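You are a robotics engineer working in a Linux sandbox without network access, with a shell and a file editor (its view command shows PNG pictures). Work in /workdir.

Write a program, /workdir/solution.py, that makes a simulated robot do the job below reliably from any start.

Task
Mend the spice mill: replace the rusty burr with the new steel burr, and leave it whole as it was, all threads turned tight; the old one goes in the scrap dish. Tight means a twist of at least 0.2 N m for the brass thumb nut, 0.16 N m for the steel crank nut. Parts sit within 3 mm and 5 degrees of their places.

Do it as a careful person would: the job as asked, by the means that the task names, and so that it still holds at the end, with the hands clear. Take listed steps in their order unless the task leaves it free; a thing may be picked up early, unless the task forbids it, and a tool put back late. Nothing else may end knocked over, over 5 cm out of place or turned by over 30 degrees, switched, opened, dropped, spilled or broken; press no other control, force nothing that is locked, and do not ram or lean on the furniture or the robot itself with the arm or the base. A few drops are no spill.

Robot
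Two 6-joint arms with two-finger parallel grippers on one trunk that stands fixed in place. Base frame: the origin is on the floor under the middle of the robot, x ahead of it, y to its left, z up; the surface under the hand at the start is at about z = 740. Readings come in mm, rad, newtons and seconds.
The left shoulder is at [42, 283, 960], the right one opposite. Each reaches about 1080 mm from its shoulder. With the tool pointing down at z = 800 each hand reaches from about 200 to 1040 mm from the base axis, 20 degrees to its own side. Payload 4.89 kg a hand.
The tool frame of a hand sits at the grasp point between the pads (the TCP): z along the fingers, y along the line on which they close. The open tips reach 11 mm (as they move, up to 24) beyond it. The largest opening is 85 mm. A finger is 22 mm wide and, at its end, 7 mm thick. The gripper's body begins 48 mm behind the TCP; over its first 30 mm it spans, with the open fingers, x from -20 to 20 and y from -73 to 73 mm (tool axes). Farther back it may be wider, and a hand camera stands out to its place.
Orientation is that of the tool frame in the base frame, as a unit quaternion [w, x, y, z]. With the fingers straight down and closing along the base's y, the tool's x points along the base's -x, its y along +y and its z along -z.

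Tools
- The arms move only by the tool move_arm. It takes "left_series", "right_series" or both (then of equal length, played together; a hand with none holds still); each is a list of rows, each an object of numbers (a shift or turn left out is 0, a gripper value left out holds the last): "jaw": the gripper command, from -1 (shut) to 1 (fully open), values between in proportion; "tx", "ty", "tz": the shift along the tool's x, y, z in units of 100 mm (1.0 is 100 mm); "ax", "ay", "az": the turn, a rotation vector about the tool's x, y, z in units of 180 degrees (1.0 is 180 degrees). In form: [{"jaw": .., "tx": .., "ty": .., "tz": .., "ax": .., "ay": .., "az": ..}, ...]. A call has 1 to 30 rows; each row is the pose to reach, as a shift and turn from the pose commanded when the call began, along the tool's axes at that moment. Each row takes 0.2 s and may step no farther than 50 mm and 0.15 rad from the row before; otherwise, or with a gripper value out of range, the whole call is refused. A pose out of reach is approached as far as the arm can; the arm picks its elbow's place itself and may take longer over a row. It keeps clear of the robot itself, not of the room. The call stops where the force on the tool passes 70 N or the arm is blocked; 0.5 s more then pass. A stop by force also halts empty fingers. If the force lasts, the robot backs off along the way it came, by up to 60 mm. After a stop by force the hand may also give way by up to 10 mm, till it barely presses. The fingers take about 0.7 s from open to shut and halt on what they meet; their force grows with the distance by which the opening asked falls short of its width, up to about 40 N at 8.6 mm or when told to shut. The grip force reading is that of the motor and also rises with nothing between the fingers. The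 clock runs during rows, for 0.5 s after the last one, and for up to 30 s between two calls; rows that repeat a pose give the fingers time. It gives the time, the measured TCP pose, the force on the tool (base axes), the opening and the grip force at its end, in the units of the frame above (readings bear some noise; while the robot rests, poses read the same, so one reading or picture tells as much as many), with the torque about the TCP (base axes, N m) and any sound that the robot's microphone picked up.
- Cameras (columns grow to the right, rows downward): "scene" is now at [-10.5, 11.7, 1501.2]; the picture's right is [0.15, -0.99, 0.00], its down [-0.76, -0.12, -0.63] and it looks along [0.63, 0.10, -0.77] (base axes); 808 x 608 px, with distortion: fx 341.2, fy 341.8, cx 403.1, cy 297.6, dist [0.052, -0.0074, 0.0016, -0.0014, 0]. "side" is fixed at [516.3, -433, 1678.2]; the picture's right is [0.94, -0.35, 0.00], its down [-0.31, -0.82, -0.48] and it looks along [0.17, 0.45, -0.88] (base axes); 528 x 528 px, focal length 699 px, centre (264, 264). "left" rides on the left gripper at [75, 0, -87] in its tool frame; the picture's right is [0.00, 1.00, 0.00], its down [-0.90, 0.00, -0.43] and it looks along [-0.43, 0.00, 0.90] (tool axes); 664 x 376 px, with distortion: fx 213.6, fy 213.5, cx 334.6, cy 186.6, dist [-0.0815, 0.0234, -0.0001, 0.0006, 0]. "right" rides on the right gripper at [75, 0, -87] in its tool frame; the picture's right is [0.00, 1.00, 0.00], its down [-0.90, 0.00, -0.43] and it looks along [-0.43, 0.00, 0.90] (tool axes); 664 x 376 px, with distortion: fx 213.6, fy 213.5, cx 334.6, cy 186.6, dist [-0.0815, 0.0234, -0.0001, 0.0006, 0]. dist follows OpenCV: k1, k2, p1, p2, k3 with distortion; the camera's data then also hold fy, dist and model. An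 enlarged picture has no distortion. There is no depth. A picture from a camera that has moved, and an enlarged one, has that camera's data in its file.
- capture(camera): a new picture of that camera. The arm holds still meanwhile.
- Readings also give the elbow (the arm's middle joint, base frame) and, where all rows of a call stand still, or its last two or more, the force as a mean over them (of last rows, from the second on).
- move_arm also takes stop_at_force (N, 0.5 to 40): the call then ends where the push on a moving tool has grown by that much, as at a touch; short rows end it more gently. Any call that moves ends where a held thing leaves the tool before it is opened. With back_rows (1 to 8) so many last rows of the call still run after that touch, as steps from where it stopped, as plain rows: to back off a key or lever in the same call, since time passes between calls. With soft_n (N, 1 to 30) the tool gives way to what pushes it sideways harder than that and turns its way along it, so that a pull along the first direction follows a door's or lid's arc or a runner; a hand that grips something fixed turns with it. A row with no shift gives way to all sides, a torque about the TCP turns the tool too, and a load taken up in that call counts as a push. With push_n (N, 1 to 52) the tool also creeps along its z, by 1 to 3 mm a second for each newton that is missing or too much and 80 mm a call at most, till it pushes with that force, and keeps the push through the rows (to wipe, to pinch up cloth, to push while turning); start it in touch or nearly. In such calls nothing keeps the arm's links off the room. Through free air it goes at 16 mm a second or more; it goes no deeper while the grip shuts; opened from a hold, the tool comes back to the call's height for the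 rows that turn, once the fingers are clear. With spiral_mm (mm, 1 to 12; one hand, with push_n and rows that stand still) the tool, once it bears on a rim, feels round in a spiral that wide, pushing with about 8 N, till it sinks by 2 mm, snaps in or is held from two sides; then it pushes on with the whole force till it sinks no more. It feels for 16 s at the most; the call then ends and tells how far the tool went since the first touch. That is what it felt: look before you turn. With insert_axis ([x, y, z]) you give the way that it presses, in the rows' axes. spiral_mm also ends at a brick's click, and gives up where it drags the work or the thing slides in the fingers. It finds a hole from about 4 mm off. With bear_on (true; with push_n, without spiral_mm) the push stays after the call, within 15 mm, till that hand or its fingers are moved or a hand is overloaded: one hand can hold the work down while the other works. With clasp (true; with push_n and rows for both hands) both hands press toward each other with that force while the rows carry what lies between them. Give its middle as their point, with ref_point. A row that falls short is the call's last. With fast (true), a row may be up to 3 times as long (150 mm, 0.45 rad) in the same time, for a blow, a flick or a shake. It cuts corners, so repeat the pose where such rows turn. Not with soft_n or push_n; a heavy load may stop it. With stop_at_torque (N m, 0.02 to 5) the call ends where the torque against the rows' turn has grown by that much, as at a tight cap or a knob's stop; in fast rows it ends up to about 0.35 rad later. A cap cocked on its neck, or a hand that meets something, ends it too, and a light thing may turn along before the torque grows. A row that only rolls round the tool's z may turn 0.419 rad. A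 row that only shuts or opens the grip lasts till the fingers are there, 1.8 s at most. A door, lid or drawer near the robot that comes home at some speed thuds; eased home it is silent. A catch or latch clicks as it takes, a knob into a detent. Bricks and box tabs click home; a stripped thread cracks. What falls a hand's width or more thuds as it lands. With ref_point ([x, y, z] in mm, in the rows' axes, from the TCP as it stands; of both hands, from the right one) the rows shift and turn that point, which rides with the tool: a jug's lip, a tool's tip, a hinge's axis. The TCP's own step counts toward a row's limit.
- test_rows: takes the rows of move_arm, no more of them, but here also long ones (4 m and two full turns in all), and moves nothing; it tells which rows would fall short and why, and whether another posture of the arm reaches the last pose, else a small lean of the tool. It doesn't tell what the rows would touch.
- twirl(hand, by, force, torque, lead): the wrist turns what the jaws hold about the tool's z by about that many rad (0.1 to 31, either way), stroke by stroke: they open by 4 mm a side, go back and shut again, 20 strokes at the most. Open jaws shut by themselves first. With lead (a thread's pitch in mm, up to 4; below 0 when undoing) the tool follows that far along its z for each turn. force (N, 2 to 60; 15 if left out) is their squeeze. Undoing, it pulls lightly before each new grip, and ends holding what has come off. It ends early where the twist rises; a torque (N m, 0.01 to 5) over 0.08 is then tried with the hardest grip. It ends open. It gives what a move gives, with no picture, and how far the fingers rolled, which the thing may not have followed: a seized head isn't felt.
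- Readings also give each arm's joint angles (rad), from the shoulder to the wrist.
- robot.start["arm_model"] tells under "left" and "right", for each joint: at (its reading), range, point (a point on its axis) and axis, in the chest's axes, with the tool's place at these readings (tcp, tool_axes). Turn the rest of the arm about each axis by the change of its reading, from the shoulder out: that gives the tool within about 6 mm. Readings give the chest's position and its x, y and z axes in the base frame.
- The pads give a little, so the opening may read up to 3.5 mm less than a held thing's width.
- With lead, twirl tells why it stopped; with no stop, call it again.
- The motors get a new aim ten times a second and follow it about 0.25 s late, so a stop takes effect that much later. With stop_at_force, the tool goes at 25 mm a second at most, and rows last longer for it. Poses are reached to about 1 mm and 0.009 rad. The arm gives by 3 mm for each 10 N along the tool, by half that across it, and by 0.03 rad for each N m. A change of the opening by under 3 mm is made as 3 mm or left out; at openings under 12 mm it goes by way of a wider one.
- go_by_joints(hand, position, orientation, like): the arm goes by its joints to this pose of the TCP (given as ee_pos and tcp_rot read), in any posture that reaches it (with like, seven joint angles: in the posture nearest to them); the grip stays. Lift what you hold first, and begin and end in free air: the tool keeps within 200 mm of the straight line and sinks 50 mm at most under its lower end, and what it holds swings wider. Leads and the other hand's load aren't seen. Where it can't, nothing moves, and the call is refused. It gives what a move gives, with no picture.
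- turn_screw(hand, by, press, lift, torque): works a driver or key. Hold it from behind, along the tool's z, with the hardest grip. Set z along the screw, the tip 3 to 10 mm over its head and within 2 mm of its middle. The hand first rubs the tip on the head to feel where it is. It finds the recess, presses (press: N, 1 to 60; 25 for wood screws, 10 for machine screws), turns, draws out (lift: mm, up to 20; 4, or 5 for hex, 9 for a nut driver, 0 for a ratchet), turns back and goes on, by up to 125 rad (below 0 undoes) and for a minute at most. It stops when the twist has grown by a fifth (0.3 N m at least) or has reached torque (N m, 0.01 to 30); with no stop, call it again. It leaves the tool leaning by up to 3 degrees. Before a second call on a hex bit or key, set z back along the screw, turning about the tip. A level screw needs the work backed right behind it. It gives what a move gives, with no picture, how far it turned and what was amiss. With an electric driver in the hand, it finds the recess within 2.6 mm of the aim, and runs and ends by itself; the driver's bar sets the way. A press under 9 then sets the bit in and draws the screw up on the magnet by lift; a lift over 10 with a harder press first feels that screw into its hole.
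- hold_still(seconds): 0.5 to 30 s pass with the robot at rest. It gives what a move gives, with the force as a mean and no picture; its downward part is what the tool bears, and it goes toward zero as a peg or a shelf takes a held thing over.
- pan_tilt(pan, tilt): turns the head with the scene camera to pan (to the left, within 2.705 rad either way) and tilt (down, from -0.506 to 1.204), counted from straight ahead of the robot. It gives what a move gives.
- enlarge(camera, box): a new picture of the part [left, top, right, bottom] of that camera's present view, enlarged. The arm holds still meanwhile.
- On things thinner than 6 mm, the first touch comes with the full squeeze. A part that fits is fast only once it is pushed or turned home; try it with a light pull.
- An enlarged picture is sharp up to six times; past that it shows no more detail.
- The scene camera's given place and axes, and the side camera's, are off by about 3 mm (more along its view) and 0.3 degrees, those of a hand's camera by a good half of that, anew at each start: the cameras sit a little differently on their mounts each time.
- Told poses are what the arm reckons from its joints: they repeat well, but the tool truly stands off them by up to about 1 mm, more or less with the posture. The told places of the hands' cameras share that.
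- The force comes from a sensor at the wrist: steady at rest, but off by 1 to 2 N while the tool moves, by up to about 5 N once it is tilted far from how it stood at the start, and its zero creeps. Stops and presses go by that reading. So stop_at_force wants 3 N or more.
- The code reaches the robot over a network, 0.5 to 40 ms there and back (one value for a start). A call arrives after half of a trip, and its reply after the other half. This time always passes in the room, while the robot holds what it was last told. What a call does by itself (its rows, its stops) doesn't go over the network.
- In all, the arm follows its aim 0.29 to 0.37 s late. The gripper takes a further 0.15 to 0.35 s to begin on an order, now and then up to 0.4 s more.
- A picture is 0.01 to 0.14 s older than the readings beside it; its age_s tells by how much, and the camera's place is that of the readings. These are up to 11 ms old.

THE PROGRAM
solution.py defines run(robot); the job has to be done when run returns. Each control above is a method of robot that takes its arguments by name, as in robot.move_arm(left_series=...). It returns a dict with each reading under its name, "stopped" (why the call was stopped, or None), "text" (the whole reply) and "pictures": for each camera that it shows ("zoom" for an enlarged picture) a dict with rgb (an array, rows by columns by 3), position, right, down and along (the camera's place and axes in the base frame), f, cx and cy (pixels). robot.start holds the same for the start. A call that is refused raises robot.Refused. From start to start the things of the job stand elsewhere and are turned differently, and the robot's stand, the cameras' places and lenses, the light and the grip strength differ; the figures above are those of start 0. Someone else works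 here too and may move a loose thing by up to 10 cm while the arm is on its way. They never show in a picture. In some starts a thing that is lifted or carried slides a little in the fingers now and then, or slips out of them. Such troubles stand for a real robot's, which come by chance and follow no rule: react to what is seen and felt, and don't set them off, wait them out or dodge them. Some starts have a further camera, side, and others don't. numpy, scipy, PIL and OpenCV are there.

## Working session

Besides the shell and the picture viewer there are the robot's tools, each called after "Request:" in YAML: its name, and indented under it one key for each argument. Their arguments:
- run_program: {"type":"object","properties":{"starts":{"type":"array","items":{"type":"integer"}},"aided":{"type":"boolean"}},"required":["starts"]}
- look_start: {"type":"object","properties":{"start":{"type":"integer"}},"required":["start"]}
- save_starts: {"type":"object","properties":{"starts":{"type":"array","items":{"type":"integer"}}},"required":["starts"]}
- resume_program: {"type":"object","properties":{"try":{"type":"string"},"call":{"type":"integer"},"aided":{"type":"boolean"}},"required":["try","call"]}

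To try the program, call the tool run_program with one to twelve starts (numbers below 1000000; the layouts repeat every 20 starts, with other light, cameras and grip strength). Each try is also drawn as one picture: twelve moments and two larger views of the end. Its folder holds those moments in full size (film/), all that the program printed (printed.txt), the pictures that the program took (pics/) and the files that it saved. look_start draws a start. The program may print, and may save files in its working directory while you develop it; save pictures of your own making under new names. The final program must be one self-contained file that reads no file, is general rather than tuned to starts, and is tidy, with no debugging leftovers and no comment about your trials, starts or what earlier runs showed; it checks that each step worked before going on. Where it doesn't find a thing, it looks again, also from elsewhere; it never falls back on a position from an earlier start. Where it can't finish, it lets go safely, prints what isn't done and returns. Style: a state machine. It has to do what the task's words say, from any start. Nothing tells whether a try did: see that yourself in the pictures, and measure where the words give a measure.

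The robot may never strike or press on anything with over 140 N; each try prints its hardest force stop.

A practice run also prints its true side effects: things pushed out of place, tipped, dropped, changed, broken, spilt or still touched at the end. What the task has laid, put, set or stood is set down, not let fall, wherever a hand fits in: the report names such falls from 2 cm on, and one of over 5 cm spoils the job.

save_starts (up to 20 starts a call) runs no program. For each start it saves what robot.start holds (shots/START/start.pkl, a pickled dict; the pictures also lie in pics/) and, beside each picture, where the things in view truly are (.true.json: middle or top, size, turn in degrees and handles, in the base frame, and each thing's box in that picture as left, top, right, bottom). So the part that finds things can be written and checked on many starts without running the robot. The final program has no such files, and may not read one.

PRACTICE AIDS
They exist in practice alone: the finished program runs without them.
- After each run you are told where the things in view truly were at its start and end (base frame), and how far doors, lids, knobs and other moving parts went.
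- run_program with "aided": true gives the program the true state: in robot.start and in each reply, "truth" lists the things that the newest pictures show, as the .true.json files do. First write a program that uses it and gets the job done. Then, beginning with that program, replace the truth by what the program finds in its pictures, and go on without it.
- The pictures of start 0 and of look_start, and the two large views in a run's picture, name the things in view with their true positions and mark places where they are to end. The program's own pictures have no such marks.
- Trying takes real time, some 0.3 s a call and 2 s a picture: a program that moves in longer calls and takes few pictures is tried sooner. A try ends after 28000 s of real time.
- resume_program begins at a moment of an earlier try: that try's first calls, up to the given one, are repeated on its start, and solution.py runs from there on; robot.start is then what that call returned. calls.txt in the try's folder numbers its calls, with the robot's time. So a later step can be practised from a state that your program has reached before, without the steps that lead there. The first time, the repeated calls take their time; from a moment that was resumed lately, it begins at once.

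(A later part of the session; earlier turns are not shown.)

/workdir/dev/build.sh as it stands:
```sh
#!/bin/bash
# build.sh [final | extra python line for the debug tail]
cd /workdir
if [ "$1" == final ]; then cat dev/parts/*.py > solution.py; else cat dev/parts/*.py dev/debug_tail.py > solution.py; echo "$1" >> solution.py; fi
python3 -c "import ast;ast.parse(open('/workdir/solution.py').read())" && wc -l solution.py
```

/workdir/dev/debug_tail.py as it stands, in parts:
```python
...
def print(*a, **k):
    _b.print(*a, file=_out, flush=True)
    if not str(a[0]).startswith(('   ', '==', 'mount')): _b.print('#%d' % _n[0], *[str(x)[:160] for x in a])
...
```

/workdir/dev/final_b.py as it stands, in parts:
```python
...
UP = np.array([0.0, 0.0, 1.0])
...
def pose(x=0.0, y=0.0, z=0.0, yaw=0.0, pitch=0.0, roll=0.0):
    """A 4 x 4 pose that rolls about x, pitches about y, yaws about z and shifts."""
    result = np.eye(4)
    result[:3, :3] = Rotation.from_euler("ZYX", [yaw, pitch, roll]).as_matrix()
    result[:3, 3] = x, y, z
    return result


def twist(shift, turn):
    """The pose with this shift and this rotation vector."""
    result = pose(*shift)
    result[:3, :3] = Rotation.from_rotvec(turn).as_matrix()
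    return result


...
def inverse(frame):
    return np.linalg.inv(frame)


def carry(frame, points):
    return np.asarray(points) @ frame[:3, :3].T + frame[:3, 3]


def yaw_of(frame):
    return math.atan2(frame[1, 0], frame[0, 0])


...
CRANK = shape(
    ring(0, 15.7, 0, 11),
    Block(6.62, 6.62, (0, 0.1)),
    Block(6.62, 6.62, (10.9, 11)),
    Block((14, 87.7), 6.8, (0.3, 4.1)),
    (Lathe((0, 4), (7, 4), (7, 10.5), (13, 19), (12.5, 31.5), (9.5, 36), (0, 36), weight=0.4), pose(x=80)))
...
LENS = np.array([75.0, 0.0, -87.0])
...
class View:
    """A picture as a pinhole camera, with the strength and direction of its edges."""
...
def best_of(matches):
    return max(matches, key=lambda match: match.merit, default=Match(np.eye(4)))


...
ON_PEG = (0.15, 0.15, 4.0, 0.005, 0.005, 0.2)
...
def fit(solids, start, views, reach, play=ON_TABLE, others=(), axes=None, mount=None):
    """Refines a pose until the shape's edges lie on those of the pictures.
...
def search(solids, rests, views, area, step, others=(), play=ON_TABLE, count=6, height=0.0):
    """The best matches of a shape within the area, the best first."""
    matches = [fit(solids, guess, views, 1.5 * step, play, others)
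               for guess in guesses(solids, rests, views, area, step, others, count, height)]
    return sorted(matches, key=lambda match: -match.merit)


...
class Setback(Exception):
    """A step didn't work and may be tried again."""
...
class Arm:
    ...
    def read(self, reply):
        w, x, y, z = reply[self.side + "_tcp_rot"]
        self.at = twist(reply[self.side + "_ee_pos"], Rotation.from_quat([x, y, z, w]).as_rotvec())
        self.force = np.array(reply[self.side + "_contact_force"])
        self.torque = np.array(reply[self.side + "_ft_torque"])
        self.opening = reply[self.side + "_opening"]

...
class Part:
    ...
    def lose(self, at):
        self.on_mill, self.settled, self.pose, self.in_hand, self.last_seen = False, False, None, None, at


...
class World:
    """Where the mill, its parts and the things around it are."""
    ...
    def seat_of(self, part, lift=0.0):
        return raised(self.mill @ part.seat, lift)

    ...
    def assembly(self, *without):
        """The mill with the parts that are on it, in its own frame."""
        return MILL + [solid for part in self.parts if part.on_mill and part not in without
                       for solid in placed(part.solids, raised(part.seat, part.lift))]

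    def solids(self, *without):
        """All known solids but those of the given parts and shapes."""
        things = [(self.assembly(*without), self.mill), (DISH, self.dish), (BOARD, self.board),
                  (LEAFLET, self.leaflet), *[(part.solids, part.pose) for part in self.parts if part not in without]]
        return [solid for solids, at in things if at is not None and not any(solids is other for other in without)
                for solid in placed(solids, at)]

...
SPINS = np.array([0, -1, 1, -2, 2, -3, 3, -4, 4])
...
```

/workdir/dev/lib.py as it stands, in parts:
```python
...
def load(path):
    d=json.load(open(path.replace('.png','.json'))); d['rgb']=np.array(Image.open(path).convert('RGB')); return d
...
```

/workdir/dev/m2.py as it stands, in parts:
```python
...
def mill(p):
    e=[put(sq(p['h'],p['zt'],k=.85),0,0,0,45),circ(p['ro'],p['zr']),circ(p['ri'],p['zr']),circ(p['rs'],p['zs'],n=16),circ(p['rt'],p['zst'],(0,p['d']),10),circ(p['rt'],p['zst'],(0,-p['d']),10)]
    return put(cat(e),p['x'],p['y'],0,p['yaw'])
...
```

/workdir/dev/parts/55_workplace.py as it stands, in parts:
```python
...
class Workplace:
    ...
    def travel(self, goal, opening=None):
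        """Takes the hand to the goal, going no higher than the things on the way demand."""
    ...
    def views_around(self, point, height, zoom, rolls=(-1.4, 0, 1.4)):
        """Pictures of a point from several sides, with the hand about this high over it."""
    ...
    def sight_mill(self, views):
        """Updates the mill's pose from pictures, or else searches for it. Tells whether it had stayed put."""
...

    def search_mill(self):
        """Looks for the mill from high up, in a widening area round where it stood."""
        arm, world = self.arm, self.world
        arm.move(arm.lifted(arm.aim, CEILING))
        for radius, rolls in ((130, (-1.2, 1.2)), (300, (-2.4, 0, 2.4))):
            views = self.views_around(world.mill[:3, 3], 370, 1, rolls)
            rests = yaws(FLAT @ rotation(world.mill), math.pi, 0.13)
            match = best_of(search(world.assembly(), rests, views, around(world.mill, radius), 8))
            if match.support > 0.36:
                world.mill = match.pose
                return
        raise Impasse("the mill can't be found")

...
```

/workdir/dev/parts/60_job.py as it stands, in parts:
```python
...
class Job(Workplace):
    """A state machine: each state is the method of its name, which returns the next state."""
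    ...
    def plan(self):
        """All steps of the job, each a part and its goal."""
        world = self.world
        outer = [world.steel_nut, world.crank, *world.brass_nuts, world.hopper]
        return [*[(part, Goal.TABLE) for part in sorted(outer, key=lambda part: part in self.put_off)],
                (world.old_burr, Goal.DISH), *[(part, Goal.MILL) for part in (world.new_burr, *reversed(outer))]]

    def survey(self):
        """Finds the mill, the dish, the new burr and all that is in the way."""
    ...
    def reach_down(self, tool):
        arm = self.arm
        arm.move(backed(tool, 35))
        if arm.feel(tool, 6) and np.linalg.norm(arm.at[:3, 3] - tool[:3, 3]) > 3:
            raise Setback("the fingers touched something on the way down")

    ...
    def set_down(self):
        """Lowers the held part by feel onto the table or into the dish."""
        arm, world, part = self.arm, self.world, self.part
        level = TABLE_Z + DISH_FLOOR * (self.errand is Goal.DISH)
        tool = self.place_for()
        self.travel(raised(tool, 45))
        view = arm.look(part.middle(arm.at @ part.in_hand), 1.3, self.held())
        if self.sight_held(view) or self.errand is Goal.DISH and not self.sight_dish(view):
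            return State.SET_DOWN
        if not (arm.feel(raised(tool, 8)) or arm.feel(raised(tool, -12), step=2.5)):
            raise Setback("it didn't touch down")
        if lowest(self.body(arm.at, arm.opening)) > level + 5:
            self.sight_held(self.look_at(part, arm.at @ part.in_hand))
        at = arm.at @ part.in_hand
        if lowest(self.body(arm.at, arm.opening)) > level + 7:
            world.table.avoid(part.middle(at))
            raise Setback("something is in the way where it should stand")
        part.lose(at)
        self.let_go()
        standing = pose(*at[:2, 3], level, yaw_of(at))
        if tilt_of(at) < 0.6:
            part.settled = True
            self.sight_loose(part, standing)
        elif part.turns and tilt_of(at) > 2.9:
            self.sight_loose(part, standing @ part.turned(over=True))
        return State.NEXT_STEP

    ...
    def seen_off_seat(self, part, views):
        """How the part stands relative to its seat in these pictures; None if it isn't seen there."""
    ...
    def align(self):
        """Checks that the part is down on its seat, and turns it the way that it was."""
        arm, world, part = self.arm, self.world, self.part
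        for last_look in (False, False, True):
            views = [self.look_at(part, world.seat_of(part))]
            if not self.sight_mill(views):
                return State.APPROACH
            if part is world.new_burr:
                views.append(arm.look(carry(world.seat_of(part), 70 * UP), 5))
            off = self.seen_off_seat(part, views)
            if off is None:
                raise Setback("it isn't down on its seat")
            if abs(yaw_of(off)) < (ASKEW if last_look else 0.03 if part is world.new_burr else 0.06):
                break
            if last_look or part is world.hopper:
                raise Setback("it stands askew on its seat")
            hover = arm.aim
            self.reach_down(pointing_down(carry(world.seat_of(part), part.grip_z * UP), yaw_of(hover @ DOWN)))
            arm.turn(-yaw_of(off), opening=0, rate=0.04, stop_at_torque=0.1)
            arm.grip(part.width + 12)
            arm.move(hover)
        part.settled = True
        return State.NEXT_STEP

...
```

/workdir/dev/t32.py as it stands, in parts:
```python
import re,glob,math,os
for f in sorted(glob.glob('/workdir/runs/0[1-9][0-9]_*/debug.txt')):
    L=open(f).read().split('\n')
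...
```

```bash
cd /workdir && cat > /tmp/al.py <<'E'
import glob,re,numpy as np,collections
rows=collections.defaultdict(list)
for f in sorted(glob.glob('runs/0[2-5]*_start*/debug.txt')):
    if int(f[5:8])<29: continue
    L=open(f).read().split('\n'); st=None; cur=[]
    def flush():
        if st and cur:
            by=collections.defaultdict(list)
            for name,pics,sup,weak,dz in cur: by[name,pics].append((sup+weak,sup,dz))
            for (name,pics),v in by.items():
                b=max(v); rows[st,name].append((b[2],b[1],f[5:-10]))
    for l in L:
        if l.startswith('=='):
            flush(); cur=[]; s=l.split()[1]; st=s if s in('ALIGN','CHECK') else None
        elif st and l.startswith('   fit') and 'MILL' not in l and 'DISH' not in l:
            m=re.search(r'fit (\w+) .*sup ([\d.]+)/([\d.]+) d \[(.*?)\].*pics (.*)',l)
            cur.append((m[1],m[5],float(m[2]),float(m[3]),float(m[4].split()[2])))
    flush()
for k,v in rows.items():
    dz=np.array([x[0] for x in v]); su=np.array([x[1] for x in v])
    print(k,len(v),'dz',np.percentile(dz,[0,5,25,50,75,95,100]).round(1),'sup',np.percentile(su,[0,5,50]).round(2),[x for x in sorted(v)[-4:]])
E
python3 /tmp/al.py
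```

```text
('ALIGN', 'BURR') 80 dz [-0.5 -0.3  0.1  0.6  0.9  1.2  1.6] sup [0.79 0.8  0.85] [(1.29, 0.81, '055_start98'), (1.31, 0.8, '036_start55'), (1.31, 0.83, '029_start38'), (1.6, 0.82, '040_start63')]
('ALIGN', 'HOPPER') 77 dz [-0.1  0.   0.1  0.3  0.4  0.6  0.7] sup [0.54 0.68 0.73] [(0.61, 0.68, '029_start32'), (0.68, 0.73, '036_start51'), (0.69, 0.72, '045_start8'), (0.71, 0.74, '055_start88')]
('ALIGN', 'CRANK') 75 dz [-1.5 -1.  -0.3  0.3  0.6  1.5  3. ] sup [0.57 0.64 0.71] [(1.55, 0.66, '045_start10'), (1.73, 0.68, '036_start57'), (2.0, 0.67, '045_start13'), (3.05, 0.73, '057_start109')]
('CHECK', 'STEEL_NUT') 75 dz [-0.4 -0.1  0.2  0.4  0.7  1.4  1.7] sup [0.58 0.6  0.68] [(1.41, 0.59, '057_start109'), (1.43, 0.62, '045_start18'), (1.49, 0.6, '039_start57'), (1.72, 0.61, '040_start63')]
('CHECK', 'BRASS_NUT') 75 dz [-1.8 -1.5 -1.3 -1.  -0.6 -0.3  0.3] sup [0.67 0.73 0.79] [(-0.23, 0.81, '040_start72'), (-0.19, 0.75, '040_start63'), (-0.1, 0.77, '029_start34'), (0.31, 0.76, '040_start74')]
('CHECK', 'CRANK') 75 dz [-2.5 -2.3 -1.9 -1.7 -1.4 -1.  -0.6] sup [0.55 0.61 0.68] [(-0.9, 0.64, '037_start57'), (-0.89, 0.71, '040_start72'), (-0.69, 0.61, '039_start57'), (-0.64, 0.58, '032_start47')]
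('CHECK', 'HOPPER') 75 dz [-0.6 -0.3  0.1  0.3  0.5  0.8  0.9] sup [0.55 0.68 0.71] [(0.77, 0.73, '040_start72'), (0.79, 0.67, '040_start63'), (0.8, 0.71, '045_start16'), (0.91, 0.67, '039_start57')]
('CHECK', 'BURR') 75 dz [0. 0. 0. 0. 0. 0. 0.] sup [0.62 0.66 0.74] [(0.0, 0.78, '055_start90'), (0.0, 0.78, '055_start97'), (0.0, 0.79, '029_start30'), (0.0, 0.8, '029_start29')]
```

```bash
cd /workdir && cat > /tmp/off.py <<'E'
import json,math,numpy as np
from PIL import Image
src=open('dev/final_b.py').read(); g={'__name__':'sol'}
import sys,types
m=types.ModuleType('sol'); sys.modules['sol']=m; exec(src,m.__dict__); globals().update({k:v for k,v in m.__dict__.items() if not k.startswith('__')})
mount=twist(np.array([0.87,-0.85,1.12]),np.array([3.05,3.88,-0.95])/1000)
def V(n):
    p=json.load(open('runs/056_start109/pics/%d_zoom.json'%n)); p['rgb']=np.array(Image.open('runs/056_start109/pics/%d_zoom.png'%n).convert('RGB')); return View(p,mount)
w=World(); w.mill=pose(432.5,3.7,740,math.radians(19.1))
w.steel_nut.lose(None); w.old_burr.lose(None); w.new_burr.on_mill=True
for p in (w.crank,w.new_burr): p.seat=pose(z=p.seat[2,3],yaw=math.radians(-179.9))
for ns in ([341],[353],[366],[378],[345,347,349],[357,359,362],[370,372,374]):
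    vs=[V(n) for n in ns]
    mm=fit(w.assembly(),w.mill,vs,4); w.mill=mm.pose
    seat=w.seat_of(w.crank)
    b=best_of(fit(CRANK,seat@pose(yaw=t),vs,2.5,ON_PEG,w.solids(w.crank)) for t in SPINS*0.06)
    off=inverse(seat)@b.pose
    print(ns,'mill',w.mill[:2,3].round(2),'sup %.2f'%b.support,'dz %.2f'%off[2,3],'yaw %.1f'%math.degrees(yaw_of(off)))
E
python3 /tmp/off.py
```

```text
[341] mill [432.64   3.37] sup 0.71 dz 3.99 yaw 0.4
[353] mill [432.96   3.27] sup 0.70 dz 3.78 yaw 0.4
[366] mill [432.77   3.3 ] sup 0.67 dz 3.64 yaw 0.4
[378] mill [433.04   3.31] sup 0.67 dz 3.76 yaw 0.4
[345, 347, 349] mill [432.51   3.13] sup 0.63 dz 0.33 yaw 0.5
[357, 359, 362] mill [432.48   2.92] sup 0.63 dz 0.34 yaw 0.5
[370, 372, 374] mill [432.47   2.99] sup 0.64 dz 0.22 yaw 0.6
```

```bash
cd /workdir && cat > /tmp/mg.py <<'E'
import glob,re,numpy as np,collections
rows=collections.defaultdict(list)
for f in sorted(glob.glob('runs/0[2-5]*_start*/debug.txt')):
    if int(f[5:8])<29: continue
    L=open(f).read().split('\n'); st=None; cur=[]
    def flush(nxt):
        if st and cur:
            by=collections.defaultdict(list)
            for name,pics,sup,weak,d in cur: by[name,pics].append((sup+weak,sup,d))
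            for (name,pics),v in by.items():
                b=max(v); val=b[1] if name in('MILL','DISH') else b[0]/2
                rows[st,name].append((round(val,2),round(b[2],1),f[5:-10].replace('_start','_'),pics,nxt))
    for l in L:
        if l.startswith('=='):
            s=l.split()[1]; flush(s); cur=[]; st=s if s in('APPROACH','SET_DOWN','FIT_IN','ALIGN') else None
        elif st and l.startswith('   fit'):
            m=re.search(r'fit (\w+) .*sup ([\d.]+)/([\d.]+) d \[(.*?)\].*pics (.*)',l)
            if not m: continue
            d=np.array(m[4].split(),float)
            cur.append((m[1],m[5],float(m[2]),float(m[3]),float(np.hypot(*d[:2]))))
for k,v in sorted(rows.items()):
    su=np.array([x[0] for x in v])
    print(k,len(v),np.percentile(su,[0,1,5,25,50]).round(2))
    print('    ',[x for x in sorted(v) if 0.33<x[0]<0.53][:9])
E
python3 /tmp/mg.py
```

```text
('ALIGN', 'BURR') 80 [0.79 0.79 0.79 0.82 0.84]
     []
('ALIGN', 'CRANK') 75 [0.54 0.55 0.57 0.62 0.66]
     []
('ALIGN', 'HOPPER') 77 [0.5  0.51 0.67 0.7  0.72]
     [(0.5, 0.2, '036_57', '[215]', 'NEXT_STEP'), (0.51, 0.2, '036_57', '[203]', 'NEXT_STEP')]
('ALIGN', 'MILL') 232 [0.59 0.61 0.72 0.75 0.78]
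     []
('APPROACH', 'BRASS_NUT') 190 [0.62 0.64 0.67 0.72 0.74]
     []
('APPROACH', 'BURR') 104 [0.52 0.53 0.54 0.72 0.8 ]
     [(0.52, 1.4, '031_35', '[187]', 'PICK')]
('APPROACH', 'CRANK') 101 [0.11 0.2  0.7  0.78 0.8 ]
     []
('APPROACH', 'HOPPER') 81 [0.11 0.53 0.66 0.69 0.7 ]
     []
('APPROACH', 'MILL') 468 [0.63 0.66 0.71 0.76 0.78]
     []
('APPROACH', 'STEEL_NUT') 92 [0.63 0.64 0.66 0.7  0.72]
     []
('FIT_IN', 'MILL') 491 [0.31 0.32 0.37 0.71 0.75]
     [(0.34, 1.4, '036_57', '[378]', 'FIT_IN'), (0.34, 1.5, '036_57', '[330]', 'FIT_IN'), (0.34, 1.7, '036_57', '[665]', 'FIT_IN'), (0.35, 1.3, '036_57', '[515]', 'FIT_IN'), (0.35, 1.6, '036_57', '[649]', 'FIT_IN'), (0.36, 0.7, '036_57', '[314]', 'FIT_IN'), (0.36, 0.9, '036_57', '[322]', 'FIT_IN'), (0.36, 1.4, '036_57', '[681]', 'FIT_IN'), (0.36, 1.4, '036_57', '[713]', 'FIT_IN')]
('SET_DOWN', 'BRASS_NUT') 150 [0.65 0.67 0.7  0.74 0.77]
     []
('SET_DOWN', 'BURR') 80 [0.68 0.68 0.71 0.74 0.76]
     []
('SET_DOWN', 'CRANK') 75 [0.67 0.69 0.71 0.78 0.8 ]
     []
('SET_DOWN', 'DISH') 72 [0.59 0.59 0.61 0.79 0.84]
     []
('SET_DOWN', 'HOPPER') 73 [0.64 0.65 0.66 0.69 0.71]
     []
('SET_DOWN', 'STEEL_NUT') 72 [0.68 0.69 0.69 0.71 0.74]
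     []
```

```bash
cd /workdir && cat dev/parts/40_arm.py; sed -n '140,400p' dev/parts/50_world.py
```

```text
# ---------------------------------------------------------------- the arms

class Setback(Exception):
    """A step didn't work and may be tried again."""


class FellShort(Setback):
    """A pose lies beyond the arm's reach."""


class Unavailable(Setback):
    """A part can't be found, or no hand can get at it."""


class Impasse(Exception):
    """The job can't go on."""


DOWN = pose(pitch=math.pi)
WRIST_LIMIT = 2.85


def pointing_down(point, yaw):
    return pose(*point, yaw) @ DOWN


def backed(tool, distance):
    return tool @ pose(z=-distance)


def jaw_for(opening):
    return float(np.clip(opening / 42.5 - 1, -1, 1))


class Arm:
    """One arm with its gripper and camera.

    `aim` is the commanded tool pose, `at` the measured one, `holding` the width of what it carries.
    """

    def __init__(self, robot, side):
        self.robot, self.side = robot, side
        self.outboard = 1 if side == "left" else -1
        self.base = np.add(robot.start["chest position"], robot.start["arm_model"][side]["point"][0])
        self.camera = robot.start["pictures"][side]
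        self.mount = np.eye(4)
        self.calibrated = False
        self.holding = 0.0
        self.balked = []            # leaning poses that proved to be out of reach
        self.read(robot.start)
        self.aim = self.at

    def read(self, reply):
        w, x, y, z = reply[self.side + "_tcp_rot"]
        self.at = twist(reply[self.side + "_ee_pos"], Rotation.from_quat([x, y, z, w]).as_rotvec())
        self.force = np.array(reply[self.side + "_contact_force"])
        self.torque = np.array(reply[self.side + "_ft_torque"])
        self.opening = reply[self.side + "_opening"]

    # Reach

    def wrist(self, point, along):
        """For a tool at this point and direction: the wrist's axes at no roll, and its two inner joints."""
        centre = point - 242 * along
        x, y, _ = centre - self.base
        heading = math.atan2(y, x) + self.outboard * math.asin(133 / max(math.hypot(x, y), 134))
        left = np.array([-math.sin(heading), math.cos(heading), 0])
        outward = unit(np.cross(along, left))
        bend = centre - 100 * outward
        return outward, np.cross(outward, along), (bend, bend + self.outboard * 133 * left)

    def roll_of(self, tool):
        outward, sideways, _ = self.wrist(tool[:3, 3], tool[:3, 2])
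        return math.atan2(-tool[:3, 0] @ sideways, -tool[:3, 0] @ outward)

    def rolled(self, point, roll, along=-UP):
        """The tool pose at this point and direction, with the wrist rolled by this much."""
        point = np.asarray(point, float)
        outward, sideways, _ = self.wrist(point, along)
        x = -math.cos(roll) * outward - math.sin(roll) * sideways
        tool = pose(*point)
        tool[:3, :3] = np.column_stack([x, np.cross(along, x), along])
        return tool

    def reaches(self, *tools):
        """Whether the arm takes all these poses in its usual posture, clear of the trunk."""
        for tool in tools:
            bend, elbow_end = self.wrist(tool[:3, 3], tool[:3, 2])[2]
            x, y, _ = backed(tool, 242)[:3, 3] - self.base
            across = -self.outboard * math.atan2(y, x)
            if not (190 < np.linalg.norm(elbow_end - self.base) < 795 and math.hypot(x, y) > 250 and across < 1.15
                    and bend[0] > 190 and abs(self.roll_of(tool)) < WRIST_LIMIT):
                return False
            if any(np.abs((tool - other)[:3, 2:] * [242, 1]).max() < 60 for other in self.balked):
                return False
        return True

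    def reaches_down(self, *points):
        return self.reaches(*[self.rolled(point, 0) for point in points])

    def lifted(self, tool, height):
        """The tool pose at this height at least, drawn toward the shoulder as far as reach demands."""
        high = raised(tool, max(height - tool[2, 3], 0))
        inward = unit((self.base - tool[:3, 3]) * [1, 1, 0])
        return next(filter(self.reaches, (pose(*shift * inward) @ high for shift in range(0, 200, 20))), high)

    def body(self, tool, opening):
        """The solids of hand and wrist with the tool at this pose."""
        joints = self.wrist(tool[:3, 3], tool[:3, 2])[2]
        return placed(gripper(opening) + HAND_BACK, tool) + [(WRIST_JOINT, pose(*joint)) for joint in joints]

    def way(self, start, end, step, turn):
        """Poses on the straight line between two, which never roll the wrist through its stop."""
        rolls = self.roll_of(start), self.roll_of(end)

        def between(share):
            mix = (1 - share) * start + share * end
            return self.rolled(mix[:3, 3], (1 - share) * rolls[0] + share * rolls[1], unit(mix[:3, 2]))

        probes = [between(share) for share in np.linspace(0, 1, 9)]
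        angle = 8 * max(np.linalg.norm(turn_of(inverse(a) @ b)) for a, b in zip(probes, probes[1:]))
        count = math.ceil(max(np.linalg.norm(end[:3, 3] - start[:3, 3]) / step, angle / turn, 1))
        return [between(k / count) for k in range(1, count + 1)]

    # Moving

    def play(self, rows, end=None, **options):
        """Runs rows that lead to the end pose. Returns why they were stopped, or None."""
        reply = self.robot.move_arm(**{self.side + "_series": rows}, **options)
        self.read(reply)
        stop = reply["stopped"]
        if "out of reach" in reply["text"] and end is not None and tilt_of(end @ DOWN) > 0.3:
            self.balked.append(end)
        self.aim = self.at if stop or "push_n" in options else self.aim if end is None else end
        if "left the tool" in (stop or "") or self.opening < min(self.holding, 5):
            self.holding = 0.0
            raise Setback("it slipped out of the fingers")
        if self.opening < self.holding - 4:
            self.holding = self.opening
            raise Setback("it has turned in the fingers")
        return stop

    def follow(self, tools, opening=None, **options):
        """Goes through these poses, one for each row."""
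        while tools:
            rows = []
            for tool in tools[:30]:
                change = inverse(self.aim) @ tool
                turn = turn_of(change)
                if rows and np.linalg.norm(turn) > 2.6:
                    break
                rows.append(dict(zip(("tx", "ty", "tz", "ax", "ay", "az"),
                                     map(float, [*change[:3, 3] / 100, *turn / math.pi]))))
                if opening is not None:
                    rows[-1]["jaw"] = jaw_for(opening)
            stop = self.play(rows, tools[len(rows) - 1], **options)
            if stop:
                return stop
            tools = tools[len(rows):]
        return None

    def move(self, *corners, opening=None, step=45.0, brisk=False):
        """Goes through free air by these corners, and corrects what the readings show to be missing."""
        for _ in range(2):
            tools, start = [], self.aim
            for corner in corners:
                if np.abs(corner - start).max() > 1e-3:
                    tools += self.way(start, corner, *((55.0, 0.36) if brisk else (step, 0.13))) + [corner]
                    start = corner
            stop = self.follow(tools or [start], opening, **({"fast": True} if brisk else {}))
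            lag = inverse(self.at) @ self.aim
            self.aim = self.at @ twist(limited(lag[:3, 3], 0.6), limited(turn_of(lag), 0.005))
            miss = np.linalg.norm(self.at[:3, 3] - start[:3, 3])
            if stop or miss < (8.0 if brisk else 1.5):
                break
            corners = [start]
        if stop:
            raise Setback(f"the {self.side} arm was stopped: {stop}")
        if miss > 8:
            raise FellShort(f"the {self.side} arm fell {miss:.0f} mm short")

    def feel(self, goal, force=4.0, step=5.0):
        """Goes slowly to the goal or to a touch. Tells whether it touched."""
        return bool(self.follow(self.way(self.aim, goal, step, 0.05), stop_at_force=force))

    def grip(self, opening):
        self.holding = 0.0
        self.play([{"jaw": jaw_for(opening)}])

    def turn(self, angle, rise=0.0, opening=None, rate=0.41, **options):
        """Sets the fingers, then rolls the tool, counterclockwise as seen from behind it."""
        count = max(math.ceil(abs(angle) / rate), 1)
        rows = [] if opening is None else [{"jaw": jaw_for(opening)}]
        rows += [{"az": float(-angle * share / math.pi), "tz": float(-rise * share / 100)}
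                 for share in np.arange(1, count + 1) / count]
        return self.play(rows, self.aim @ pose(z=-rise, yaw=-angle), **options)

    def spiral(self, width):
        """Feels round for a hole under a light push."""
        self.play([{}] * 3, push_n=6, spiral_mm=width)

    def wiggle(self, angle):
        """Rocks the tool about its axis under a light push."""
        shares = np.sin(np.linspace(0, math.tau, 13)[1:])
        self.play([{"az": float(share * angle / math.pi)} for share in shares], push_n=4)

    def stroke(self, way):
        """Shifts the tool along a level way under a light downward push."""
        self.follow(self.way(self.aim, pose(*way) @ self.aim, 2.0, 0.05),
                    push_n=4, insert_axis=(-self.aim[2, :3]).tolist())

    # Looking

    def look(self, target=None, zoom=1.0, held=()):
        """A picture of the hand's camera, enlarged about the target. `held` is in the tool frame."""
        if target is None:
            picture = self.robot.capture(camera=self.side)["pictures"][self.side]
        else:
            x, y, z = carry(inverse(self.at), target) - LENS
            depth = max(0.902 * z - 0.431 * x, 20)
            size = np.array(self.camera["rgb"].shape[1::-1])
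            middle = self.camera["f"] * np.array([y, -0.902 * x - 0.431 * z]) / depth
            half = size / zoom / 2
            middle = np.clip(middle + [self.camera["cx"], self.camera["cy"]], half, size - half)
            box = [int(value) for value in (*(middle - half), *(middle + half))]
            picture = self.robot.enlarge(camera=self.side, box=box)["pictures"]["zoom"]
        return View(picture, self.mount, placed([*gripper(self.opening), *held], self.at))

    def in_dish(self, part):
        if part.pose is None:
            return False
        points = points_on(placed(part.solids, inverse(self.dish) @ part.pose))
        return (np.abs(points[:, :2]).max(0) < (68, 48)).all() and points[:, 2].min() < DISH_FLOOR + 4

    def free_places(self, part, arms):
        """Places on bare table where the part could wait: near its side of the mill and far from the edge first."""
        table = self.table
        cells = table.cells[::3, ::3].reshape(-1, 3)
        to_edge, to_clutter = (grid[::3, ::3].ravel() for grid in (table.to_edge, table.to_clutter))
        size = min(part.radius, 60)
        room = np.minimum(to_clutter, distance_to(self.obstacles(part), cells + 4 * UP)) - size
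        to_mill = np.linalg.norm(cells - self.mill[:3, 3], axis=1)
        across = (cells - self.seat_of(part)[:3, 3]) @ self.mill[:3, :3] @ -unit(part.seat[:3, 3] * [1, 1, 0])
        cost = (to_mill + 4 * np.maximum(size + 195 - to_mill, 0) + 2 * np.maximum(across, 0)
                + 3 * np.maximum(220 - to_edge, 0) + 5 * np.maximum(65 - room, 0))
        cost[(room < 15) | (to_edge < size + 40)] = np.inf
        while np.isfinite(cost.min()):
            cell = cells[cost.argmin()]
            cost[np.linalg.norm(cells - cell, axis=1) < 25] = np.inf
            if all(arm.reaches_down(cell + 20 * UP, cell + 330 * UP) for arm in arms):
                yield pose(*cell)


# ---------------------------------------------------------------- grasps

SLACK = 15.0
HOVER = 55.0
STEEP = math.cos(math.radians(64))


@dataclass
class Grasp:
    """A tool pose in a part's frame, what the fingers take there, and how the part is to be set down."""
    tool: np.ndarray
    hold: Hold
    rest: np.ndarray
    sequel: np.ndarray = None   # the tool pose that is to stand the part up afterwards

    @property
    def width(self):
        return self.hold.width


def headroom(tool, hand):
    """How high the hand's points stay over z = 0, less a margin that grows away from the finger tips."""
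    return (carry(tool, hand)[:, 2] - np.clip(0.12 * (hand[:, 2].max() - hand[:, 2]), 0, 12)).min()


def room_for(world, arm, part, grasp):
    """How much room the open hand has on its way to the grasp, less a margin behind the fingers."""
    tool = world.pose_of(part) @ grasp.tool
    if not arm.reaches(tool, backed(tool, HOVER)) or lowest(placed(gripper(grasp.width), tool)) < TABLE_Z:
        return -math.inf
    others, room = world.solids(part), math.inf
    for back in (0, HOVER / 2, HOVER):
        body = arm.body(backed(tool, back), grasp.width + SLACK)
        room = min(room, gap(body[:FINGER_SOLIDS], others), gap(body[FINGER_SOLIDS:], others) - 8)
    return room


def grasp_from_above(world, arm, part, to_mill):
    """The best grasp along the axis of an upright part, or None. It may have to suit the seat as well."""
    at = world.pose_of(part)
    if tilt_of(at) > 0.6:
        return None
    if part is world.crank:
        turns = [side + off for side in (math.pi, 0) for off in (0, 0.3, -0.3)]
    else:
        turns = np.arange(0, math.tau, math.pi / 8)
    options = []
    for turn in turns:
        grasp = Grasp(pointing_down(part.grip_z * UP, turn), part.holds[0], resting(part.solids))
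        room = room_for(world, arm, part, grasp)
        seated = [world.seat_of(part) @ pose(yaw=yaw) @ grasp.tool for yaw in seat_turns(part)]
        if room > 1.0 and (not to_mill or any(arm.reaches(tool, raised(tool, 100)) for tool in seated)):
            skew = abs(wrap(turn, min(part.period, math.pi))) if part.period else 0
            options.append((min(room, 20) - 20 * skew - 2 * abs(arm.roll_of(at @ grasp.tool)), grasp))
    return max(options, key=lambda option: option[0], default=(0, None))[1]


def seat_turns(part):
    """The turns about its axis in which a part fits its seat."""
    return np.arange(0, math.tau - 0.1, part.period or math.pi / 6)


def slanted_tools(part, at):
    """Tool poses round each hold of a part, in its frame, as deep as what bears it allows, each with its flaws."""
    up, floor = at[2, :3], max(lowest(placed(part.solids, at)), TABLE_Z)
    turns = math.atan2(up[1], up[0]) + np.arange(0, math.tau, math.pi / 12)
    for hold in part.holds:
        hand, tip = points_on(gripper(hold.width) + HAND_BACK), tip_reach(hold.width)
        axis = hold.centre + np.outer(spread(hold.length, 1.0) - 0.5, hold.length * UP)
        sides = [pose(roll=side * math.pi / 2) for side in (1, -1)] if hold.by_faces else [pose(yaw=t) for t in turns]
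        for side, pitch in product(sides, np.radians(np.arange(-175, 181, 5))):
            frame = pose(*hold.centre) @ side @ pose(pitch=pitch) @ DOWN
            sideways, steepness = abs(up @ frame[:3, 1]), -up @ frame[:3, 2]
            if sideways > 0.3 or steepness < STEEP:
                continue
            for shift in (-9, -4.5, 0, 4.5, 9):
                tool = frame @ pose(x=shift, z=-tip)
                deepest = min((headroom(raised(at @ tool, -floor), hand) - 1.5) / steepness, 11)
                for depth in (deepest, deepest - 4):
                    x, _, z = carry(inverse(backed(tool, -depth)), axis).T
                    contact = np.clip(np.minimum(11 - np.abs(x), tip - z) / 3, 0, 1).sum()
                    if depth > 0 and contact > 4:
                        flaws = 20 * sideways + 30 * (1 - steepness) ** 2 - min(contact, 24) - 0.3 * depth
                        yield hold, hand, backed(tool, -depth), flaws


def grasp_aslant(world, arm, part):
    """The grasp that stands a part up best, or else just moves it as it lies; None if there is none."""
    at = world.pose_of(part)
    as_it_lies, upright = resting(part.solids, at[2, :3]), part.middle(resting(part.solids))[2]
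    options, rests = [], {}
    for hold, hand, tool, flaws in slanted_tools(part, at):
        ways = [(100, as_it_lies)]
        bearing = round(math.atan2(-tool[1, 2], -tool[0, 2]), 2)
        for tilt in part.releases:
            if tilt > max(tilt_of(at) - 0.7, 0):
                continue
            if (bearing, tilt) not in rests:
                rest = resting(part.solids, pose(yaw=bearing, pitch=tilt)[:3, 2])
                rests[bearing, tilt] = rest, (part.middle(rest)[2] - upright) * (part.radius > 50)
            rest, fall = rests[bearing, tilt]
            steepness = -(rest @ tool)[2, 2]
            short = max(-headroom(rest @ tool, hand), 0) if steepness > STEEP and fall < 18 else math.inf
            if short < 5:
                ways.append((25 * tilt + fall + short + 30 * (1 - steepness) ** 2, rest))
        flaws_there, rest = min(ways, key=lambda way: way[0])
        options.append((flaws + flaws_there, Grasp(tool, hold, rest)))
    options.sort(key=lambda option: option[0])
    others, least, best = world.solids(part), math.inf, None
    for flaws, grasp in options:
        if flaws >= least:
            break
        tool, centre = at @ grasp.tool, carry(at, [grasp.hold.centre])
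        snug, wide = (placed(gripper(grasp.width + slack), grasp.tool) for slack in (4, SLACK))
        if not arm.reaches(tool) or hidden(others, centre, carry(backed(tool, HOVER), LENS))[0]:
            continue
        room = distance_to(others, carry(at, points_on(wide)[::4])).min()
        if room > 1.5 and flaws + max(12 - room, 0) < least and gap(snug + wide, part.solids, 2) > 0.5:
            room = room_for(world, arm, part, grasp)
            if room > 1.5 and flaws + max(12 - room, 0) < least:
                least, best = flaws + max(12 - room, 0), grasp
    if best is not None and best.rest is as_it_lies:
        best.sequel = next((grasp.tool for _, grasp in options if grasp.rest is not as_it_lies
                            and gap(placed(gripper(grasp.width + 4), grasp.tool), part.solids, 2) > 0.5), None)
    return best


def room_over(solids, others):
    """How much room placed solids have on their way straight up."""
    return min(gap(placed(solids, pose(z=height)), others) for height in range(20, 101, 16))


def way_out(solids, others):
    """The short level way that takes placed solids best into the open."""
    def room(way):
        return room_over(placed(solids, pose(*way)), others) + sum(
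            gap(placed(solids, pose(*share * way)), others) / share for share in (0.2, 0.5, 1))

    return max((45 * bearing[:3, 0] for bearing in yaws(np.eye(4), math.tau, 0.4)), key=room)


def drag_for(world, arm, part):
    """A pose of the shut hand with its tips at a loose part's middle, and a way from there into the open."""
    others, bearings = world.solids(part), yaws(np.eye(4), math.tau, 0.4)
    way = way_out(placed(part.solids, part.pose), others)
    hand, options = points_on(gripper(0)), []
    for bearing, lean, quarters in product(bearings, (0, 0.25, 0.5, 0.75, 1.0), range(4)):
        turn = bearing @ pose(pitch=lean) @ pose(yaw=quarters * math.pi / 2) @ DOWN
        points = carry(turn, hand)
        tip = points[points[:, 2] < points[:, 2].min() + 0.5].mean(0)
        for behind in (6, 3, 0):
            tool = pose(*carry(part.pose, part.centre) - behind * unit(way) - tip) @ turn
            path = raised(tool, HOVER), raised(tool, 6), pose(*way) @ tool
            if arm.reaches(*path) and all(gap(arm.body(tool, 0), others, 2) > 1.5 for tool in path):
                options.append((behind - 5 * lean - 0.5 * abs(arm.roll_of(tool)), tool))
                break
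    if not options:
        raise Setback("no finger has room to draw it out")
    return max(options, key=lambda option: option[0])[1], way
```

```bash
cd /workdir && python3 - <<'E'
def sub(f,a,b):
    s=open(f).read(); assert s.count(a)==1,(f,a,s.count(a)); open(f,'w').write(s.replace(a,b))
W='dev/parts/55_workplace.py'; J='dev/parts/60_job.py'
sub(W,'''    def search_mill(self):
''','''    def views_of_mill(self):
        """Pictures of the mill from three sides, from which its pose is updated too."""
        for _ in range(2):
            views = self.views_around(carry(self.world.mill, 130 * UP), 160, 1.5, (-2, 0, 2))
            if self.sight_mill(views):
                break
        return views

    def search_mill(self):
''')
sub(W,'''        world = self.world
        for _ in range(2):
            views = self.views_around(carry(world.mill, 130 * UP), 160, 1.5, (-2, 0, 2))
            if self.sight_mill(views):
                break
        seat, others''','''        world, views = self.world, self.views_of_mill()
        seat, others''')
sub(J,'''        world = self.world
        for _ in range(2):
            views = self.views_around(carry(world.mill, 140 * UP), 150, 1.5, (-1.8, 0, 1.8))
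            if self.sight_mill(views):
                break
        offs''','''        world, views = self.world, self.views_of_mill()
        offs''')
sub(J,'''        arm, world, part = self.arm, self.world, self.part
        for last_look in (False, False, True):''','''        arm, world, part = self.arm, self.world, self.part
        hover = arm.aim
        for last_look in (False, False, True):''')
sub(J,'''            off = self.seen_off_seat(part, views)
            if off is None:
                raise Setback("it isn't down on its seat")''','''            off = self.seen_off_seat(part, views)
            if off is None:                 # a picture from above tells little about heights
                off = self.seen_off_seat(part, self.views_of_mill())
                self.travel(hover, part.width + 12)
            if off is None:
                raise Setback("it isn't down on its seat")''')
sub(J,'''            hover = arm.aim
            self.reach_down(pointing_down''','''            self.reach_down(pointing_down''')
E
python3 /tmp/mg.py >/dev/null; python3 - <<'E'
import re
exec(open('/tmp/mg.py').read().split("for k,v in sorted")[0].replace("glob.glob('runs","glob.glob('/workdir/runs").replace("f[5:8]","f[14:17]").replace("f[5:-10]","f[14:-10]"))
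v=[x for x in sorted(rows['FIT_IN','MILL']) if x[2]!='036_57']; print(v[:8])
E
# test build: force the first (single picture) seat check to fail for every part
dev/build.sh "$(cat <<'E'
_sos = Job.seen_off_seat
def _s2(self, part, views):
    r = _sos(self, part, views)
    return None if len(views) < 3 else r
Job.seen_off_seat = _s2
E
)"
```

```text
[(0.45, 0.0, '029_32', '[239]', 'SCREW_ON'), (0.45, 1.4, '032_42', '[242]', 'SCREW_ON'), (0.46, 1.5, '036_51', '[263]', 'SCREW_ON'), (0.47, 0.0, '029_31', '[260]', 'SCREW_ON'), (0.47, 0.0, '040_63', '[242]', 'SCREW_ON'), (0.47, 0.0, '040_71', '[249]', 'SCREW_ON'), (0.47, 0.9, '055_92', '[238]', 'SCREW_ON'), (0.47, 1.0, '036_52', '[265]', 'SCREW_ON')]
2281 solution.py
```

```bash
cd /workdir && python3 - <<'E'
exec(open('/tmp/mg.py').read().split("for k,v in sorted")[0])
v=sorted(rows['FIT_IN','MILL'])
import collections
c=collections.Counter((x[2]) for x in v if x[0]<0.45); print(c)
print([(x[0],x[2],x[3],x[4][:3]) for x in v if 0.45<=x[0]<0.62])
E
grep -n "FIT_IN" -A7 runs/036_start57/debug.txt | sed -n '25,60p' | cut -c1-150; grep -n -B3 -A6 "pics \[242\]" runs/040_start63/debug.txt | cut -c1-150
```

```text
Counter({'036_57': 36})
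[(0.45, '029_32', '[239]', 'SCR'), (0.45, '036_57', '[673]', 'FIT'), (0.45, '036_57', '[737]', 'SCR'), (0.45, '036_57', '[721]', 'FIT'), (0.45, '032_42', '[242]', 'SCR'), (0.45, '036_57', '[689]', 'FIT'), (0.46, '036_51', '[263]', 'SCR'), (0.47, '029_31', '[260]', 'SCR'), (0.47, '040_63', '[242]', 'SCR'), (0.47, '040_71', '[249]', 'SCR'), (0.47, '055_92', '[238]', 'SCR'), (0.47, '036_52', '[265]', 'SCR'), (0.48, '055_98', '[240]', 'SCR'), (0.48, '031_35', '[303]', 'SCR'), (0.48, '045_12', '[298]', 'SCR'), (0.49, '040_72', '[236]', 'SCR'), (0.49, '036_62', '[235]', 'SCR'), (0.49, '037_57', '[244]', 'SCR'), (0.49, '029_38', '[243]', 'SCR'), (0.5, '040_65', '[235]', 'SCR'), (0.5, '036_55', '[296]', 'SCR'), (0.5, '039_57', '[252]', 'SCR'), (0.5, '045_5', '[298]', 'SCR'), (0.5, '032_39', '[244]', 'SCR'), (0.51, '029_37', '[241]', 'SCR'), (0.51, '040_69', '[235]', 'SCR'), (0.51, '032_43', '[237]', 'SCR'), (0.51, '055_97', '[242]', 'SCR'), (0.52, '032_45', '[236]', 'SCR'), (0.52, '036_56', '[253]', 'SCR'), (0.52, '029_36', '[254]', 'SCR'), (0.53, '045_16', '[379]', 'SCR'), (0.53, '045_3', '[331]', 'SCR'), (0.54, '045_19', '[306]', 'SCR'), (0.54, '029_29', '[293]', 'SCR'), (0.54, '045_19', '[304]', 'FIT'), (0.54, '055_96', '[256]', 'SCR'), (0.54, '032_48', '[238]', 'SCR'), (0.55, '045_18', '[331]', 'SCR'), (0.55, '036_58', '[358]', 'SCR'), (0.56, '045_8', '[522]', 'SCR'), (0.56, '036_57', '[226]', 'SCR'), (0.56, '040_64', '[296]', 'SCR'), (0.57, '055_89', '[235]', 'SCR'), (0.58, '032_44', '[270]', 'SCR'), (0.58, '036_60', '[236]', 'SCR'), (0.59, '045_15', '[340]', 'SCR'), (0.59, '055_95', '[271]', 'SCR'), (0.6, '040_66', '[303]', 'SCR'), (0.6, '057_109', '[255]', 'SCR'), (0.61, '032_49', '[235]', 'SCR')]
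246-   held brass thumb nut d [-0.24 -0.02  0.23] turn [ 0.    0.01 -0.  ] sup 0.73 pic 229 
247-   #230 568s l rows 3 {'push_n': 6, 'spiral_mm': 4} (490.1 34.3 877.3 y-39.2 t0.7) w -0.18 F [ 0.4 -0.7  1. ] Tz 0.04 op 25.3 row 3 (left hand): i
--
281:== FIT_IN brass thumb nut #264 665s cpu 182
282-   held brass thumb nut d [-0.17 -0.61 -0.29] turn [-0.    0.01 -0.  ] sup 0.81 pic 266 
283-   fit MILL (426.8 84.1 740.0 y50.8 t0.0) sup 0.41/0.37 d [ 0.25 -1.17  0.  ] dyaw -0.0 pics [266]
284-   fit MILL (426.8 83.9 740.0 y50.8 t0.0) sup 0.41/0.37 d [ 0.05 -0.25  0.  ] dyaw -0.0 pics [266]
285-   fit MILL (426.8 83.9 740.0 y50.8 t0.0) sup 0.41/0.37 d [ 0.05 -0.24  0.  ] dyaw -0.0 pics [266]
286-   search MILL 6s ['(425.8 85.0 740.0 y50.7 t0.0) 0.54/0.49', '(425.8 85.0 740.0 y50.7 t0.0) 0.54/0.49', '(426.2 84.6 740.0 y62.1 t0.0) 0.53/0.48'
287:== FIT_IN brass thumb nut #271 680s cpu 189
288-   held brass thumb nut d [-0.11 -0.27  0.9 ] turn [ 0.    0.01 -0.  ] sup 0.84 pic 274 
289-   fit MILL (426.6 84.7 740.0 y50.8 t0.0) sup 0.38/0.34 d [ 0.82 -0.23 -0.  ] dyaw 0.0 pics [274]
290-   fit MILL (426.6 84.7 740.0 y50.8 t0.0) sup 0.38/0.34 d [ 0.01  0.   -0.  ] dyaw 0.0 pics [274]
291-   fit MILL (426.6 84.7 740.0 y50.8 t0.0) sup 0.38/0.34 d [ 0.01  0.   -0.  ] dyaw -0.0 pics [274]
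292-   search MILL 4s ['(426.5 84.6 740.0 y62.3 t0.0) 0.54/0.49', '(425.8 84.9 740.0 y50.8 t0.0) 0.54/0.48', '(425.8 84.9 740.0 y50.8 t0.0) 0.53/0.48'
293:== FIT_IN brass thumb nut #279 700s cpu 193
294-   held brass thumb nut d [-0.18  0.36 -0.62] turn [ 0.    0.01 -0.  ] sup 0.79 pic 282 
295-   fit MILL (427.8 83.8 740.0 y62.6 t0.0) sup 0.33/0.24 d [ 1.3 -0.7  0. ] dyaw 0.3 pics [282]
296-   fit MILL (427.8 83.8 740.0 y62.5 t0.0) sup 0.33/0.24 d [ 0.01 -0.02  0.  ] dyaw -0.0 pics [282]
297-   fit MILL (427.9 83.5 740.0 y62.3 t0.0) sup 0.33/0.24 d [ 0.09 -0.4   0.  ] dyaw -0.2 pics [282]
298-   search MILL 6s ['(426.3 84.4 740.0 y62.1 t0.0) 0.54/0.49', '(426.3 84.4 740.0 y62.1 t0.0) 0.54/0.48', '(425.7 84.7 740.0 y50.8 t0.0) 0.54/0.48'
299:== FIT_IN brass thumb nut #287 718s cpu 200
300-   held brass thumb nut d [-0.11 -0.15  0.6 ] turn [0.   0.01 0.  ] sup 0.84 pic 290 
301-   fit MILL (427.3 84.1 740.0 y62.2 t0.0) sup 0.31/0.27 d [ 1.02 -0.28  0.  ] dyaw 0.1 pics [290]
302-   fit MILL (427.4 84.2 740.0 y62.2 t0.0) sup 0.31/0.27 d [0.08 0.05 0.  ] dyaw 0.0 pics [290]
303-   fit MILL (426.4 81.9 740.0 y60.4 t0.0) sup 0.29/0.26 d [-0.88 -2.2   0.  ] dyaw -1.8 pics [290]
304-   search MILL 5s ['(426.4 84.6 740.0 y62.3 t0.0) 0.54/0.50', '(426.4 84.6 740.0 y62.3 t0.0) 0.54/0.49', '(425.7 84.9 740.0 y50.7 t0.0) 0.53/0.48'
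305:== FIT_IN brass thumb nut #295 738s cpu 206
306-   held brass thumb nut d [-0.12  0.41 -0.41] turn [ 0.    0.01 -0.  ] sup 0.79 pic 298 
307-   fit MILL (427.7 83.8 740.0 y62.4 t0.0) sup 0.33/0.24 d [ 1.38 -0.85  0.  ] dyaw 0.1 pics [298]
308-   fit MILL (427.8 83.6 740.0 y62.3 t0.0) sup 0.33/0.24 d [ 0.05 -0.17  0.  ] dyaw -0.1 pics [298]
309-   fit MILL (427.8 83.5 740.0 y62.3 t0.0) sup 0.33/0.24 d [ 0.07 -0.23 -0.  ] dyaw -0.1 pics [298]
310-   search MILL 6s ['(425.8 85.0 740.0 y50.7 t0.0) 0.54/0.48', '(426.5 84.6 740.0 y62.2 t0.0) 0.54/0.48', '(426.5 84.6 740.0 y62.2 t0.0) 0.54/0.48'
311:== FIT_IN brass thumb nut #303 758s cpu 213
312-   held brass thumb nut d [-0.05 -0.48  0.45] turn [-0.  0.  0.] sup 0.84 pic 306 
313-   fit MILL (426.8 84.4 740.0 y50.8 t0.0) sup 0.37/0.34 d [ 1.02 -0.56 -0.  ] dyaw 0.1 pics [306]
251-   #239 619s l rows 1 {'stop_at_for': 8} (535.6 541.4 771.3 y33.9 t0.3) w 0.07 F [-0.3  0.3 -1.1] Tz 0.01 op 25.6 
252-== FIT_IN brass thumb nut #240 620s cpu 183
253-   held brass thumb nut d [0.05 1.15 0.77] turn [ 0.01  0.   -0.  ] sup 0.83 pic 242 
254:   fit MILL (622.8 243.8 740.0 y68.1 t0.0) sup 0.47/0.44 d [ 1.03 -1.23  0.  ] dyaw 0.6 pics [242]
255:   fit MILL (622.8 243.8 740.0 y68.2 t0.0) sup 0.47/0.46 d [-0.02  0.    0.  ] dyaw 0.0 pics [242]
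256:   fit MILL (622.8 243.8 740.0 y68.2 t0.0) sup 0.47/0.46 d [-0.01 -0.    0.  ] dyaw 0.0 pics [242]
257-   #244 627s l rows 4 {'stop_at_for': 4.0} (546.2 273.8 877.8 y0.7 t0.2) w 0.04 F [0.1 0.2 0.8] Tz -0.01 op 25.6 row 4 (left hand): the force on t
258-== SCREW_ON brass thumb nut #244 627s cpu 184
259-   #245 628s l rows 1  (546.2 273.8 877.7 y0.7 t0.2) w 0.04 F [0.2 0.4 0.3] Tz 0.01 op 35.1 
260-   #248 632s l rows 1  (545.9 272.8 877.8 y156.2 t0.0) w 2.76 F [-1.8 -3.3  0.2] Tz -0.01 op 26.0 
261-   #249 637s l rows 14 {'push_n': 3, 'stop_at_tor': 0.1} (544.6 273.5 876.7 y-158.4 t0.4) w -2.74 F [-5.7 -1.4  0.4] Tz 0.04 op 25.3 
262-   #250 642s l rows 15  (546.7 274.2 876.7 y155.8 t0.3) w 2.75 F [ 0.1  0.3 -0.9] Tz -0.01 op 34.8 
```

```bash
cd /workdir && python3 - <<'E'
import pickle,json,sys,types,numpy as np,cv2,glob,os
from PIL import Image
m=types.ModuleType('sol'); sys.modules['sol']=m; exec(''.join(open(f).read() for f in sorted(glob.glob('dev/parts/*.py'))),m.__dict__); globals().update({k:v for k,v in m.__dict__.items() if not k.startswith('__')})
out=[]
for run,n in (('040_start63',242),('055_start92',238),('040_start71',249),('055_start98',240)):
    d=pickle.load(open(f'runs/{run}/debug.pkl','rb'))
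    # pictures are numbered in their own way: match by the order of looks
    pics=sorted(p for p in glob.glob(f'runs/{run}/pics/*.json') if 'true' not in p)
    side,at,op=d['looks'][n]
    want=carry(at,LENS)
    p=min(pics,key=lambda p:np.linalg.norm(np.array(json.load(open(p))['position'])-want))
    print(p)
    out.append(np.array(Image.open(p[:-5]+'.png').convert('RGB').resize((664,377))))
Image.fromarray(np.vstack([np.hstack(out[:2]),np.hstack(out[2:])])).save('/tmp/low.png')
E
```

```text
runs/040_start63/pics/277_zoom.json
runs/055_start92/pics/274_zoom.json
runs/040_start71/pics/285_zoom.json
runs/055_start98/pics/276_zoom.json
```

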